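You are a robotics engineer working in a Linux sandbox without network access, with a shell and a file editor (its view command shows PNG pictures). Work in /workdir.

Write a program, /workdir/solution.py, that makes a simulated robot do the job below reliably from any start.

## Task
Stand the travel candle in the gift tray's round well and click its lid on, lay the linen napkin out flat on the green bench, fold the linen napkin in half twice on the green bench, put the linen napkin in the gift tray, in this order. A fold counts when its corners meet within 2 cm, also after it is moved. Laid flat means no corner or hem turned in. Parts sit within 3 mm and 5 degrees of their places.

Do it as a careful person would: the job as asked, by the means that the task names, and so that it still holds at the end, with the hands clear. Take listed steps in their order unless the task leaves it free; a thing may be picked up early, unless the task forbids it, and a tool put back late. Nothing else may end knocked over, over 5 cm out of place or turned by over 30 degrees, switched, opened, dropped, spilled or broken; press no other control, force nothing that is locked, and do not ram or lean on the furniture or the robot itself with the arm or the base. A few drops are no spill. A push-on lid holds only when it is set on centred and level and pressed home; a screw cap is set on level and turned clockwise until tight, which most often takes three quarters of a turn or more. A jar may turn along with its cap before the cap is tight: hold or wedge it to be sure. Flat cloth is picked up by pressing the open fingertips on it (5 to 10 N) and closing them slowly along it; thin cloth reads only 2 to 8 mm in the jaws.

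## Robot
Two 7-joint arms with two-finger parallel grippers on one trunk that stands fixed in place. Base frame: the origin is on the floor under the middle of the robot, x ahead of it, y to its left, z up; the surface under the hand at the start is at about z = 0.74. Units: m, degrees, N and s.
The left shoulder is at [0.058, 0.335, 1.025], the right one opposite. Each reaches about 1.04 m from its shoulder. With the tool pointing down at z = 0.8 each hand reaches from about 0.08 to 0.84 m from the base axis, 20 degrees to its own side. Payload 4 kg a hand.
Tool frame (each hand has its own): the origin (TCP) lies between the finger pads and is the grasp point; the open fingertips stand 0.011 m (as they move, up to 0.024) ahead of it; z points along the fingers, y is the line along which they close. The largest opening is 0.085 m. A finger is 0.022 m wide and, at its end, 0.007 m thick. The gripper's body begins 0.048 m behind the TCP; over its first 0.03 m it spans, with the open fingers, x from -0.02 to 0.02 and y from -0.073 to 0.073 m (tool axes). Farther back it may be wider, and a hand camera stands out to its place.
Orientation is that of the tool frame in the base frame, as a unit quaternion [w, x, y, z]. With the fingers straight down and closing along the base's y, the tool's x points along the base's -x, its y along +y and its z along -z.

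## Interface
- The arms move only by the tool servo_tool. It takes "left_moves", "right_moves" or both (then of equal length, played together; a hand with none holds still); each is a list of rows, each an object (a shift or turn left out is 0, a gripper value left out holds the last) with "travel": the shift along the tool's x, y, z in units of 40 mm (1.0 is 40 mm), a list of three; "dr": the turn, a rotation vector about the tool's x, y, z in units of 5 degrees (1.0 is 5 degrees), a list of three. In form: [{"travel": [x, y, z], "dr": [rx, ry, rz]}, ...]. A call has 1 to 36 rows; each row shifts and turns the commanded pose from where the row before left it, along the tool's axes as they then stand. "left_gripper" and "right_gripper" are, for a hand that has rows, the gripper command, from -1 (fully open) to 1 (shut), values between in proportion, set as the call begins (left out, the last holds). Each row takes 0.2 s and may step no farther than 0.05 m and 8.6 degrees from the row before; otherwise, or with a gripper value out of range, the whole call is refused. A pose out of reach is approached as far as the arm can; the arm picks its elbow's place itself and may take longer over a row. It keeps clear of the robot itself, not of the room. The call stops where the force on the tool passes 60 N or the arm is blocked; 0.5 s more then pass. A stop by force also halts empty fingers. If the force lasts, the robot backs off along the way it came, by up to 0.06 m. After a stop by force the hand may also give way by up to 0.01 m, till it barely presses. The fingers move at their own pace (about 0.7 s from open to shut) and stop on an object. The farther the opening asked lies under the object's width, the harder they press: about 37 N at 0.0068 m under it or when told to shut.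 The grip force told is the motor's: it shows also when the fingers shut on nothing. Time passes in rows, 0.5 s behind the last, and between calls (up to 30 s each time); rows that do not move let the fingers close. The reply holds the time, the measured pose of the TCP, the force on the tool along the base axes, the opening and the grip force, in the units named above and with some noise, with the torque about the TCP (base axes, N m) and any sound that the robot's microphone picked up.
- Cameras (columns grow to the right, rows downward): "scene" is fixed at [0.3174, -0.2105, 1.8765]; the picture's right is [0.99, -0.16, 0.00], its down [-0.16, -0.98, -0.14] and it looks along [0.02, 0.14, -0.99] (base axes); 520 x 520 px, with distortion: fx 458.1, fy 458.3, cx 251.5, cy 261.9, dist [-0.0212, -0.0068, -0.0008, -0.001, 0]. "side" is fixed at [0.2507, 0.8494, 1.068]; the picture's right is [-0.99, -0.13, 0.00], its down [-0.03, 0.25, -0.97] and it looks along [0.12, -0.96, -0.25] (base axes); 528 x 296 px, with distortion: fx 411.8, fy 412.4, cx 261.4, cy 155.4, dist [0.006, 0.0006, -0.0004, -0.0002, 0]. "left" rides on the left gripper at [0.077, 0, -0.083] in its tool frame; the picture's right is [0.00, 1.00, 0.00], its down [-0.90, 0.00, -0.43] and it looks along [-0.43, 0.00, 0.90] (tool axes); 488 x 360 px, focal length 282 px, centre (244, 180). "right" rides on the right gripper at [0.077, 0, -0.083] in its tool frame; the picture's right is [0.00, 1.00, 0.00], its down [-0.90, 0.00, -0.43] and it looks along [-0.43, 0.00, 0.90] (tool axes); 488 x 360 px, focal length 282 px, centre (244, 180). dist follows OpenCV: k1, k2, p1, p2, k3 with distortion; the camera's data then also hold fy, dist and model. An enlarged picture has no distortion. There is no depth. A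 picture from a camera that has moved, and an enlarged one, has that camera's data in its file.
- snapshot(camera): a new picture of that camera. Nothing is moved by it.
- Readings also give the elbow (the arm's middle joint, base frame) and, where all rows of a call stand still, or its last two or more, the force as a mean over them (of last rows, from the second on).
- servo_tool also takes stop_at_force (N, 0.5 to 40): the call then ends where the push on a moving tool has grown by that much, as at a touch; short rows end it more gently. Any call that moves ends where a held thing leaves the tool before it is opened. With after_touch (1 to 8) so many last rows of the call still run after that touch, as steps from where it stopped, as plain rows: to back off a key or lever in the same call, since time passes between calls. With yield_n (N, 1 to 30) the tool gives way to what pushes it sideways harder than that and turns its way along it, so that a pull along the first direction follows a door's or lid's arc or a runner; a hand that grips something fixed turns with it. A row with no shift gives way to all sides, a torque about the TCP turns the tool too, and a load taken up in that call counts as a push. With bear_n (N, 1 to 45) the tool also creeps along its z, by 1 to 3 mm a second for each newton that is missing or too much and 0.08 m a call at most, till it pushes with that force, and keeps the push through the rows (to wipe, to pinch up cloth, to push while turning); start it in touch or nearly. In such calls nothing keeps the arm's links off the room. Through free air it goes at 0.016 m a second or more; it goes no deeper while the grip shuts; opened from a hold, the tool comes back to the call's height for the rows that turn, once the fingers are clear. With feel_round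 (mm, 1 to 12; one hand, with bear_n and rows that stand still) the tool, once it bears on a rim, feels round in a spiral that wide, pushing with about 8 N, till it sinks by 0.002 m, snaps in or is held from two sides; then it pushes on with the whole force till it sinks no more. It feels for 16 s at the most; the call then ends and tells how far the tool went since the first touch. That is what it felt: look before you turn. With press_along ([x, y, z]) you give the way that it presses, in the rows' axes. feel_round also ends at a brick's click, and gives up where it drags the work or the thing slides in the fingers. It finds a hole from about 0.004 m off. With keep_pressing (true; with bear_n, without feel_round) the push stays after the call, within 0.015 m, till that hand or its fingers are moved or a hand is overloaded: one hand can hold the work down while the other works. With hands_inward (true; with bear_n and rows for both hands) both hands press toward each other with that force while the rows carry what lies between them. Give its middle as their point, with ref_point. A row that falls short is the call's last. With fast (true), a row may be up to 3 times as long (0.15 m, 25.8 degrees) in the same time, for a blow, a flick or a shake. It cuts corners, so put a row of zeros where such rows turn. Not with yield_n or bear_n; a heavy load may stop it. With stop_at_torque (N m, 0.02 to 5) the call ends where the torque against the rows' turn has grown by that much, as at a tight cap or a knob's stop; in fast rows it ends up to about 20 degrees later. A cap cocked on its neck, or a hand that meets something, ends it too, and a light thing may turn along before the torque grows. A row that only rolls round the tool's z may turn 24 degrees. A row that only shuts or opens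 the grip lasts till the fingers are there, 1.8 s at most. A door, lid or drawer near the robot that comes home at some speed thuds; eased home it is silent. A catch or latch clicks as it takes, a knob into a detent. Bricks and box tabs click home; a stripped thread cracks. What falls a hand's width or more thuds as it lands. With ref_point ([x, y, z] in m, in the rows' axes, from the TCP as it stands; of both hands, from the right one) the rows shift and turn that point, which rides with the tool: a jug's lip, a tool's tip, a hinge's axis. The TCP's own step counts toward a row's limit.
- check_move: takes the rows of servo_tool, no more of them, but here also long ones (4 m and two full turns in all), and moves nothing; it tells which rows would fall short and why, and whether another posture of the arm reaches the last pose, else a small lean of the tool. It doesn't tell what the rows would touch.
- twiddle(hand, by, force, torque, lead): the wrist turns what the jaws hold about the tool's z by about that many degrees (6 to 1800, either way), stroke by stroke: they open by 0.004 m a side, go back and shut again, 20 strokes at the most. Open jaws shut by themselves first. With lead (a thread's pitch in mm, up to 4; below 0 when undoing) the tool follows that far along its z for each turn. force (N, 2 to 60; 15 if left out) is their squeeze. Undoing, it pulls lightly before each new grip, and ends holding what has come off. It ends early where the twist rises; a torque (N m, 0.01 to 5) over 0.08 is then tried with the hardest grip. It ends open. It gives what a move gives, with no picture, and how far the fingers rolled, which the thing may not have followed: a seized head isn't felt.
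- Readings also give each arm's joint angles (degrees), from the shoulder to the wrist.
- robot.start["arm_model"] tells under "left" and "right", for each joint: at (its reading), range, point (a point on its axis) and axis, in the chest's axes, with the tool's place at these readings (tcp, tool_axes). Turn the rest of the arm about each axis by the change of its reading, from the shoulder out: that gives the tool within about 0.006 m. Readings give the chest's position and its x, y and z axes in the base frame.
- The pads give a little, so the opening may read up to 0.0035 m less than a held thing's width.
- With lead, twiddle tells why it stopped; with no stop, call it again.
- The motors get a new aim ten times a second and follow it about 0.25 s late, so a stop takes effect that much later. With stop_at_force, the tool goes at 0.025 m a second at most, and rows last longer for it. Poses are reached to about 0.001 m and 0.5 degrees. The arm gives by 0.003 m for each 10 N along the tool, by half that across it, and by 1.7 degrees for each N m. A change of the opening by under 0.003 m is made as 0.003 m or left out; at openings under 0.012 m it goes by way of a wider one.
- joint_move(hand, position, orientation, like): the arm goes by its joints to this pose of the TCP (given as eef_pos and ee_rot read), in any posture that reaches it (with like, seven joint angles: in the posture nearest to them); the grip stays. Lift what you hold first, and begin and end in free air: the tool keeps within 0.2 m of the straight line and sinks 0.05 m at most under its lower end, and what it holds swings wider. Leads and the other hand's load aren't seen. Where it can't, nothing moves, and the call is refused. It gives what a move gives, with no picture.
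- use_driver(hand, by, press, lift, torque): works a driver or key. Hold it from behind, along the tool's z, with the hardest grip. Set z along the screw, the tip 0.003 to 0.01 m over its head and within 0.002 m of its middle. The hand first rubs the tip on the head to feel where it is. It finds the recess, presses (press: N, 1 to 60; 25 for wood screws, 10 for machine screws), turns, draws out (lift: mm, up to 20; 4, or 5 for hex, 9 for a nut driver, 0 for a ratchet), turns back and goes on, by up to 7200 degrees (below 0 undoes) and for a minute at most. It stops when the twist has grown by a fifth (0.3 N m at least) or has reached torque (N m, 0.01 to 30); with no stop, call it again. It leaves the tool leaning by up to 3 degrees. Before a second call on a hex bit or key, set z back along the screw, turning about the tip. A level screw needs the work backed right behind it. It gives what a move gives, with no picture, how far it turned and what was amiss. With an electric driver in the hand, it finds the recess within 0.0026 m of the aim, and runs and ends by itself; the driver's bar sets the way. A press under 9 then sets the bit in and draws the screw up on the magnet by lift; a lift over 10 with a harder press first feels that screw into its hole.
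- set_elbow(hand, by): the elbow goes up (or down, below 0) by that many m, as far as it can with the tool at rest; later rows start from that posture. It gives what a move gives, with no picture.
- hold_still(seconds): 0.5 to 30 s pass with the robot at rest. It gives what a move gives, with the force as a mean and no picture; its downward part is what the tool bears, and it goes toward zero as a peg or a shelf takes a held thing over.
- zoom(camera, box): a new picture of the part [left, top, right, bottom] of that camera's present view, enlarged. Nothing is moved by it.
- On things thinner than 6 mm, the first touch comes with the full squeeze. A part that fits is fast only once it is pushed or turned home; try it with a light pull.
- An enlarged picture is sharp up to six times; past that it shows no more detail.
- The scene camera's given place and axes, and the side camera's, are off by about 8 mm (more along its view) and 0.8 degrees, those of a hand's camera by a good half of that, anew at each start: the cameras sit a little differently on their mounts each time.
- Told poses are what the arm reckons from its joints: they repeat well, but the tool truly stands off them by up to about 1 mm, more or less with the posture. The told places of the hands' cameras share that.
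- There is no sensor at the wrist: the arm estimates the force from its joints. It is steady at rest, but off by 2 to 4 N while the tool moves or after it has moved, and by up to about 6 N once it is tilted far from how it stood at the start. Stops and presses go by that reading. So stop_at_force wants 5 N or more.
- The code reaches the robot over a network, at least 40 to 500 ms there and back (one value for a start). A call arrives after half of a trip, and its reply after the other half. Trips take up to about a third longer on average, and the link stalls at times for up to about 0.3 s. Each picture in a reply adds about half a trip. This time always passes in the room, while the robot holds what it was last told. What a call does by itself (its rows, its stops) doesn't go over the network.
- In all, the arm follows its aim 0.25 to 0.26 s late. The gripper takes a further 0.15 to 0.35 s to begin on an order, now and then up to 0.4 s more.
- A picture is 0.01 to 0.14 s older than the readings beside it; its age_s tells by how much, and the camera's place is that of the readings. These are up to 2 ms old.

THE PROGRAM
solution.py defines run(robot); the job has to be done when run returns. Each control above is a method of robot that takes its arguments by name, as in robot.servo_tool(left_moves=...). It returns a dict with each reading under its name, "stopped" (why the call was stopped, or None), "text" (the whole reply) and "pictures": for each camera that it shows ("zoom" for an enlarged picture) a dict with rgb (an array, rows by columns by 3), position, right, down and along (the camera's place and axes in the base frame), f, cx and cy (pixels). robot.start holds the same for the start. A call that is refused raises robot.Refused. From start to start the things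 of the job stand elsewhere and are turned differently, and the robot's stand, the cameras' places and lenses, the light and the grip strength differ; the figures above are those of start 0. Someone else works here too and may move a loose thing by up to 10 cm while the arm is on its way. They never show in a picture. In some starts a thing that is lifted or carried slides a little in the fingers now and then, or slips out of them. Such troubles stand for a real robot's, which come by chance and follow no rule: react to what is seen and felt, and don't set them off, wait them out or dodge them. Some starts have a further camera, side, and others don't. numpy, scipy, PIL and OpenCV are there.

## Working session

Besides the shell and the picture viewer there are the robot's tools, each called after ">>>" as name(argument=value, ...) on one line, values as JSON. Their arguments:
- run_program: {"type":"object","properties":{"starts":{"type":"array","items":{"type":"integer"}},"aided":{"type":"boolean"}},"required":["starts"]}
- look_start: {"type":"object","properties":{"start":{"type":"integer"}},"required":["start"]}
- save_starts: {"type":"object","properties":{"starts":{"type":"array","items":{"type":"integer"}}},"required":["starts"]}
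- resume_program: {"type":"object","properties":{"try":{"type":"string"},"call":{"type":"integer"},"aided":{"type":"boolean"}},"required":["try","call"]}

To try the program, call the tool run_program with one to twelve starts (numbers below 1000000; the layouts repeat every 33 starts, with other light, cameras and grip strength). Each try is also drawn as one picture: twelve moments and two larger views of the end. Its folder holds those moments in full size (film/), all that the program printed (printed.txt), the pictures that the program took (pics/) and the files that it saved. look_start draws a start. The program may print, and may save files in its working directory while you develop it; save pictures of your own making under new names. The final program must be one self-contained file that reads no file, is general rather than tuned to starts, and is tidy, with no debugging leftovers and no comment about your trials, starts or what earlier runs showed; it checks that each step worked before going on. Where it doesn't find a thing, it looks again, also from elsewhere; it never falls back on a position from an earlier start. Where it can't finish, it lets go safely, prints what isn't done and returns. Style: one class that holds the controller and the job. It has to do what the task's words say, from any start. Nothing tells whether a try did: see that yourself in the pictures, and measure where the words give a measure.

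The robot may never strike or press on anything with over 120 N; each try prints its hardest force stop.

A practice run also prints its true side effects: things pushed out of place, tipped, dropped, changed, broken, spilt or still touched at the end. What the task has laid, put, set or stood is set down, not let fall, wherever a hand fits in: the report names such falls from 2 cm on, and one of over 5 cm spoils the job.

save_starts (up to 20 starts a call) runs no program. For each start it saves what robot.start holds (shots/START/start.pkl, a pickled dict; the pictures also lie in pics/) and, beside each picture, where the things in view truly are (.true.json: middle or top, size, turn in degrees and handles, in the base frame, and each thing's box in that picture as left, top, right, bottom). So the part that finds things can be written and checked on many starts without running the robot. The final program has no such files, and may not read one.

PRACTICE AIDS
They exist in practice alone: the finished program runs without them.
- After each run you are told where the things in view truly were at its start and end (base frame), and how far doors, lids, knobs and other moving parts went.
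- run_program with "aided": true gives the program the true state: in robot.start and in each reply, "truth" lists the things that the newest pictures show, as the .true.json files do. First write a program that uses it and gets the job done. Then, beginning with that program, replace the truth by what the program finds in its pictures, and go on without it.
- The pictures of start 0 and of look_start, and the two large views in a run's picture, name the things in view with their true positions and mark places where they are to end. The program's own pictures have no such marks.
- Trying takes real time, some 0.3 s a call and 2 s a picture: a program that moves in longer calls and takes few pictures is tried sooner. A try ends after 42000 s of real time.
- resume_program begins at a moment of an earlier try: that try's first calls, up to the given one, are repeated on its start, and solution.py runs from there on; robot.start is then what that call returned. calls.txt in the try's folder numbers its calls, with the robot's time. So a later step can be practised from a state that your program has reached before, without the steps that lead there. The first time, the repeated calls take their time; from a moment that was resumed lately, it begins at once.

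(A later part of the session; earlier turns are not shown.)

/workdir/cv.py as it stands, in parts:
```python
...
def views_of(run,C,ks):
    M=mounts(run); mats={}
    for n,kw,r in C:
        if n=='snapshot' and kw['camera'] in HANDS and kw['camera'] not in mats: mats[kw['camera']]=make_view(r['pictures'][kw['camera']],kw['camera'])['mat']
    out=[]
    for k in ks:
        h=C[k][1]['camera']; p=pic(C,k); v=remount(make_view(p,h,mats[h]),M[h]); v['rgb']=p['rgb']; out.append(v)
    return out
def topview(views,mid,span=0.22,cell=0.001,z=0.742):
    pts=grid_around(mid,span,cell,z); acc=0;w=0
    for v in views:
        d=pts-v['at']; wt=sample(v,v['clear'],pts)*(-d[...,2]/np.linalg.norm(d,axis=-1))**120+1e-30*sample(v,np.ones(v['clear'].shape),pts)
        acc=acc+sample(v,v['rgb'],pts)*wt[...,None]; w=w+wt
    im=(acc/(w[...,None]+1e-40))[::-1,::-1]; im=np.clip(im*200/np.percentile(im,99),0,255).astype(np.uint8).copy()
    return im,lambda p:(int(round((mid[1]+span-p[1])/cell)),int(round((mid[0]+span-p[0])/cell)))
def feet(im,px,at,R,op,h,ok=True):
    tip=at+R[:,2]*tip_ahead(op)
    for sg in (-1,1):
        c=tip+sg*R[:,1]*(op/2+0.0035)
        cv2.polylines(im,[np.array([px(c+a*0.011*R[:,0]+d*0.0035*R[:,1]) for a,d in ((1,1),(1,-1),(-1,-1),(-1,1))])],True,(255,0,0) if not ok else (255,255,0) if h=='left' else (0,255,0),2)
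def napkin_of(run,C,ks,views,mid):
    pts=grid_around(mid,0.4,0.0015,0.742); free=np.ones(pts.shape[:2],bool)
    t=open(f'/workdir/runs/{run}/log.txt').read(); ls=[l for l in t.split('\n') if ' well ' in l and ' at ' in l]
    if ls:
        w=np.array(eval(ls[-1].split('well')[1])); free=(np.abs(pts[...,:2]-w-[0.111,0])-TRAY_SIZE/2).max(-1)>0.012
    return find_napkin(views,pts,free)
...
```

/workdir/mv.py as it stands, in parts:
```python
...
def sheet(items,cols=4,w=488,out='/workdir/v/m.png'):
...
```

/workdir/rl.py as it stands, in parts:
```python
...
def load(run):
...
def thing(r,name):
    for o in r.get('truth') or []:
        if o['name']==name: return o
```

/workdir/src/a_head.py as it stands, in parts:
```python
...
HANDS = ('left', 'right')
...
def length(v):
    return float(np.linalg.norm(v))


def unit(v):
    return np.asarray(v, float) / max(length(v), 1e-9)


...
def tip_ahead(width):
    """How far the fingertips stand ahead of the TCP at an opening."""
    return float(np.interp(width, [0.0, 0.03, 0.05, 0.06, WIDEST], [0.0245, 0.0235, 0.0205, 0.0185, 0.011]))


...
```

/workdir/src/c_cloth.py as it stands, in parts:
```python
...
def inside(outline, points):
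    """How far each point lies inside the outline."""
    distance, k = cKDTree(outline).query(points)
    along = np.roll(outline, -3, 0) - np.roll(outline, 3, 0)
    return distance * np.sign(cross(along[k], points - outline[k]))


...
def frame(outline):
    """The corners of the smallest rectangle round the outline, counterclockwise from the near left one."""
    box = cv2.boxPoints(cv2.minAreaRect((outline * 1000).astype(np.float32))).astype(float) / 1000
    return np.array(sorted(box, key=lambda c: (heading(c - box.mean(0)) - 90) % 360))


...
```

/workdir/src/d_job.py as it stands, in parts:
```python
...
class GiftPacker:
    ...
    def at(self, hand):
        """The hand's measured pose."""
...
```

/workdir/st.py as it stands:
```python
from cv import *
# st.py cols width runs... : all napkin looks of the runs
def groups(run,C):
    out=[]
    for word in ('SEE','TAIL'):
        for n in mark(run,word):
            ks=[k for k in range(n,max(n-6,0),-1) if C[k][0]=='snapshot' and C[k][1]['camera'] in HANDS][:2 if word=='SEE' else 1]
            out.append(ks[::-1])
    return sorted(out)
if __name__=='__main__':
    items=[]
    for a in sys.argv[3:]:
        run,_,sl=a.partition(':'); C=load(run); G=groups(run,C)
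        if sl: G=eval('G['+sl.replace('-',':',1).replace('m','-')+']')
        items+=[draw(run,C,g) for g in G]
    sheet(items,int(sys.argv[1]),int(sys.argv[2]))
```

```bash
cd /workdir && cat > an11.py <<'E'
import sys
from st import *
np.set_printoptions(precision=0,suppress=True,linewidth=200)
items=[]
for run in sys.argv[1:]:
    C=load(run); G=groups(run,C); prev=None
    for g in G:
        T=None
        for k in g: T=thing(C[k][2],'linen napkin') or T
        if not T: continue
        c=np.array(T['own_corners'])*1e3
        d=[length(c[i]-c[j]) for i,j in itertools.combinations(range(4),2)]
        if prev is not None and 0.45<prev[1]<0.54 and prev[3]<25 and T['lies_open']<0.45:
            ks=prev[0]; V=views_of(run,C,ks); f=napkin_of(run,C,ks,V,prev[2][:,:2].mean(0)/1e3); o=f['outline']
            for k in range(ks[-1]+1,g[0]):
                n,kw,r=C[k]
                if 'bear_n' in kw and sum(kw.get(h+'_gripper')==1 for h in HANDS)==2: break
            else: prev=(g,T['lies_open'],c.round(),sorted(d)[1]); continue
            b=C[k-1][2]; hem=prev[2][:,:2].mean(0)/1e3; out=unit(hem-frame(o).mean(0))
            s=f"{run[:3]}_{run.split('start')[1]}#{k} gap{max(d):.0f} "
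            # corner offsets along out: upper minus lower
            P=prev[2]; prs=sorted(itertools.combinations(range(4),2),key=lambda p:length(P[p[0]]-P[p[1]]))[:2]
            s+=' '.join(f"[{i}-{j} out{(P[i,:2]-P[j,:2])@out:+.0f} dz{P[i,2]-P[j,2]:+.0f}]" for i,j in prs)
            hs=sorted(HANDS,key=lambda h:length(np.array(b[h+'_eef_pos'][:2])-hem))
            for h in hs:
                q=b[h+'_ee_rot']; R=Rotation.from_quat(q[1:]+q[:1]).as_matrix(); op=b[h+'_width']; at=np.array(b[h+'_eef_pos'])
                tip=at+R[:,2]*tip_ahead(op); low=-np.sign(R[2,0])*R[:,0]*0.011
                ins=[float(inside(o,(tip+low+sg*R[:,1]*(op/2+.0035))[None,:2])[0])*1e3 for sg in (-1,1)]
                oo=out if h==hs[0] else -out
                s+=f" | {h[0]} in{ins[0]:.0f},{ins[1]:.0f} lean{-np.degrees(np.arcsin(R[:2,2]@oo)):.0f} F{kw['bear_n']} z{(at[2]-.74)*1e3:.1f}->{(r[h+'_eef_pos'][2]-.74)*1e3:.1f} W{r[h+'_width']*1e3:.1f} g{r[h+'_grasp_force']:.0f}"
            print(s)
            h=hs[0]; at=np.array(b[h+'_eef_pos']); im,px=topview(V,at[:2],0.05,0.00035)
            q=b[h+'_ee_rot']; feet(im,px,at,Rotation.from_quat(q[1:]+q[:1]).as_matrix(),b[h+'_width'],h)
            items.append((s.split('[')[0],im))
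        prev=(g,T['lies_open'],c.round(),sorted(d)[1])
sheet(items,7,230)
E
python an11.py $(ls runs | grep -E '^01[1237]_|^014')
```

```text
011_0#282 gap17 [0-1 out+4 dz+1] [2-3 out-3 dz-3] | l in9,7 lean7 F8 z23.8->26.7 W3.2 g36 | r in5,5 lean7 F8 z24.1->26.8 W3.6 g13
011_12#268 gap199 [0-1 out+19 dz+0] [2-3 out-18 dz+0] | l in9,7 lean7 F8 z23.2->25.9 W2.8 g7 | r in8,7 lean7 F8 z23.9->26.3 W2.8 g9
011_24#255 gap70 [0-3 out+2 dz+0] [1-2 out+7 dz+0] | l in7,6 lean7 F8 z23.6->26.2 W2.7 g9 | r in6,4 lean7 F8 z23.6->26.3 W4.0 g7
011_4#266 gap97 [2-3 out-1 dz+0] [0-1 out+3 dz+1] | l in8,7 lean7 F8 z24.0->26.8 W2.5 g10 | r in5,6 lean7 F8 z24.7->27.1 W2.9 g32
012_0#262 gap36 [2-3 out+1 dz+4] [0-1 out-5 dz+0] | l in7,6 lean10 F8 z24.1->26.7 W3.2 g37 | r in10,6 lean7 F8 z24.1->27.5 W2.0 g32
012_1#310 gap14 [1-2 out-5 dz+0] [0-3 out-21 dz-1] | l in6,6 lean10 F8 z23.7->25.8 W3.6 g25 | r in10,8 lean-4 F8 z23.7->26.0 W2.4 g17
012_10#271 gap91 [2-3 out+2 dz+0] [0-1 out-2 dz-4] | l in5,5 lean10 F8 z25.1->27.6 W2.5 g9 | r in9,9 lean7 F8 z23.7->26.6 W2.7 g24
012_13#325 gap114 [0-1 out-4 dz+0] [2-3 out+2 dz+0] | l in7,6 lean10 F8 z23.9->26.4 W3.5 g6 | r in9,8 lean7 F8 z23.7->26.7 W2.8 g27
012_4#293 gap18 [1-2 out-2 dz+0] [0-3 out-1 dz-1] | l in7,5 lean7 F8 z24.0->27.0 W3.6 g32 | r in7,8 lean7 F8 z24.5->27.5 W4.3 g9
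012_5#285 gap50 [0-1 out+7 dz+1] [2-3 out-5 dz-11] | l in7,6 lean10 F8 z24.2->26.7 W3.2 g38 | r in7,8 lean7 F8 z22.9->25.7 W4.3 g10
013_27#217 gap22 [2-3 out-1 dz-3] [0-1 out+7 dz+2] | l in6,5 lean12 F8 z24.1->26.9 W3.6 g32 | r in3,2 lean7 F8 z24.0->26.7 W2.7 g32
013_3#339 gap17 [2-3 out+2 dz+1] [0-1 out-4 dz+0] | l in8,7 lean12 F8 z23.6->26.4 W3.6 g9 | r in3,2 lean7 F8 z24.0->26.4 W2.4 g42
013_4#261 gap98 [0-1 out-5 dz+0] [2-3 out+6 dz+0] | l in7,6 lean12 F8 z24.7->27.0 W2.9 g7 | r in2,-1 lean7 F8 z24.3->26.7 W3.6 g12
013_7#220 gap67 [1-2 out+6 dz+0] [0-3 out-6 dz-2] | l in6,5 lean12 F8 z24.6->27.1 W3.0 g21 | r in-4,-3 lean2 F8 z23.4->26.1 W4.6 g6
013_9#253 gap104 [0-3 out+3 dz+0] [1-2 out+8 dz+0] | l in5,7 lean12 F15 z24.4->26.8 W2.7 g9 | r in1,2 lean4 F15 z22.3->25.3 W3.3 g17
017_33#353 gap120 [0-1 out+2 dz+1] [2-3 out+2 dz-8] | r in6,7 lean12 F8 z24.2->27.1 W2.0 g29 | l in12,13 lean9 F8 z24.1->27.0 W2.8 g29
017_35#338 gap121 [2-3 out+1 dz+0] [0-1 out-1 dz+0] | r in4,5 lean12 F8 z24.7->27.1 W2.5 g11 | l in13,12 lean9 F8 z23.9->26.6 W2.9 g30
017_37#374 gap128 [0-1 out+0 dz-4] [2-3 out+1 dz+0] | r in6,7 lean12 F8 z24.0->27.2 W2.1 g25 | l in12,10 lean9 F8 z23.2->25.7 W3.3 g8
017_38#191 gap212 [0-1 out+1 dz+0] [2-3 out-3 dz+0] | r in5,6 lean12 F8 z23.8->27.3 W2.2 g42 | l in13,12 lean9 F8 z24.1->26.5 W1.5 g43
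017_38#417 gap16 [0-1 out+6 dz+0] [2-3 out+1 dz-4] | r in7,7 lean12 F8 z24.5->26.7 W5.9 g6 | l in15,10 lean9 F8 z24.0->26.6 W1.9 g8
017_39#218 gap18 [2-3 out-2 dz+2] [0-1 out-1 dz-12] | r in6,6 lean12 F8 z24.6->27.2 W4.3 g5 | l in14,13 lean9 F8 z23.8->26.5 W2.8 g41
017_39#431 gap70 [2-3 out+2 dz-7] [0-1 out+13 dz-1] | r in7,7 lean12 F8 z24.5->26.9 W2.8 g9 | l in15,13 lean9 F8 z24.3->26.8 W2.8 g11
017_41#316 gap230 [2-3 out+2 dz+2] [0-1 out+10 dz+0] | r in6,5 lean12 F8 z25.0->27.1 W2.5 g5 | l in14,12 lean9 F8 z23.9->26.7 W2.5 g5
017_42#260 gap13 [2-3 out+2 dz+1] [0-1 out+1 dz-1] | r in7,6 lean12 F8 z24.6->27.3 W3.6 g35 | l in12,12 lean8 F8 z23.6->26.2 W2.4 g34
017_44#169 gap17 [2-3 out+0 dz+3] [0-1 out-2 dz-3] | r in6,7 lean12 F8 z24.4->27.4 W2.4 g10 | l in13,13 lean9 F8 z24.3->26.7 W2.7 g40
017_46#185 gap159 [2-3 out-3 dz+0] [0-1 out+1 dz-1] | r in6,6 lean12 F8 z24.4->26.9 W4.4 g6 | l in15,13 lean9 F8 z23.8->26.5 W3.1 g23
017_46#387 gap99 [2-3 out+1 dz+1] [0-1 out-4 dz+0] | r in5,6 lean12 F8 z24.5->26.6 W4.8 g4 | l in13,12 lean9 F8 z23.7->26.4 W4.1 g8
```

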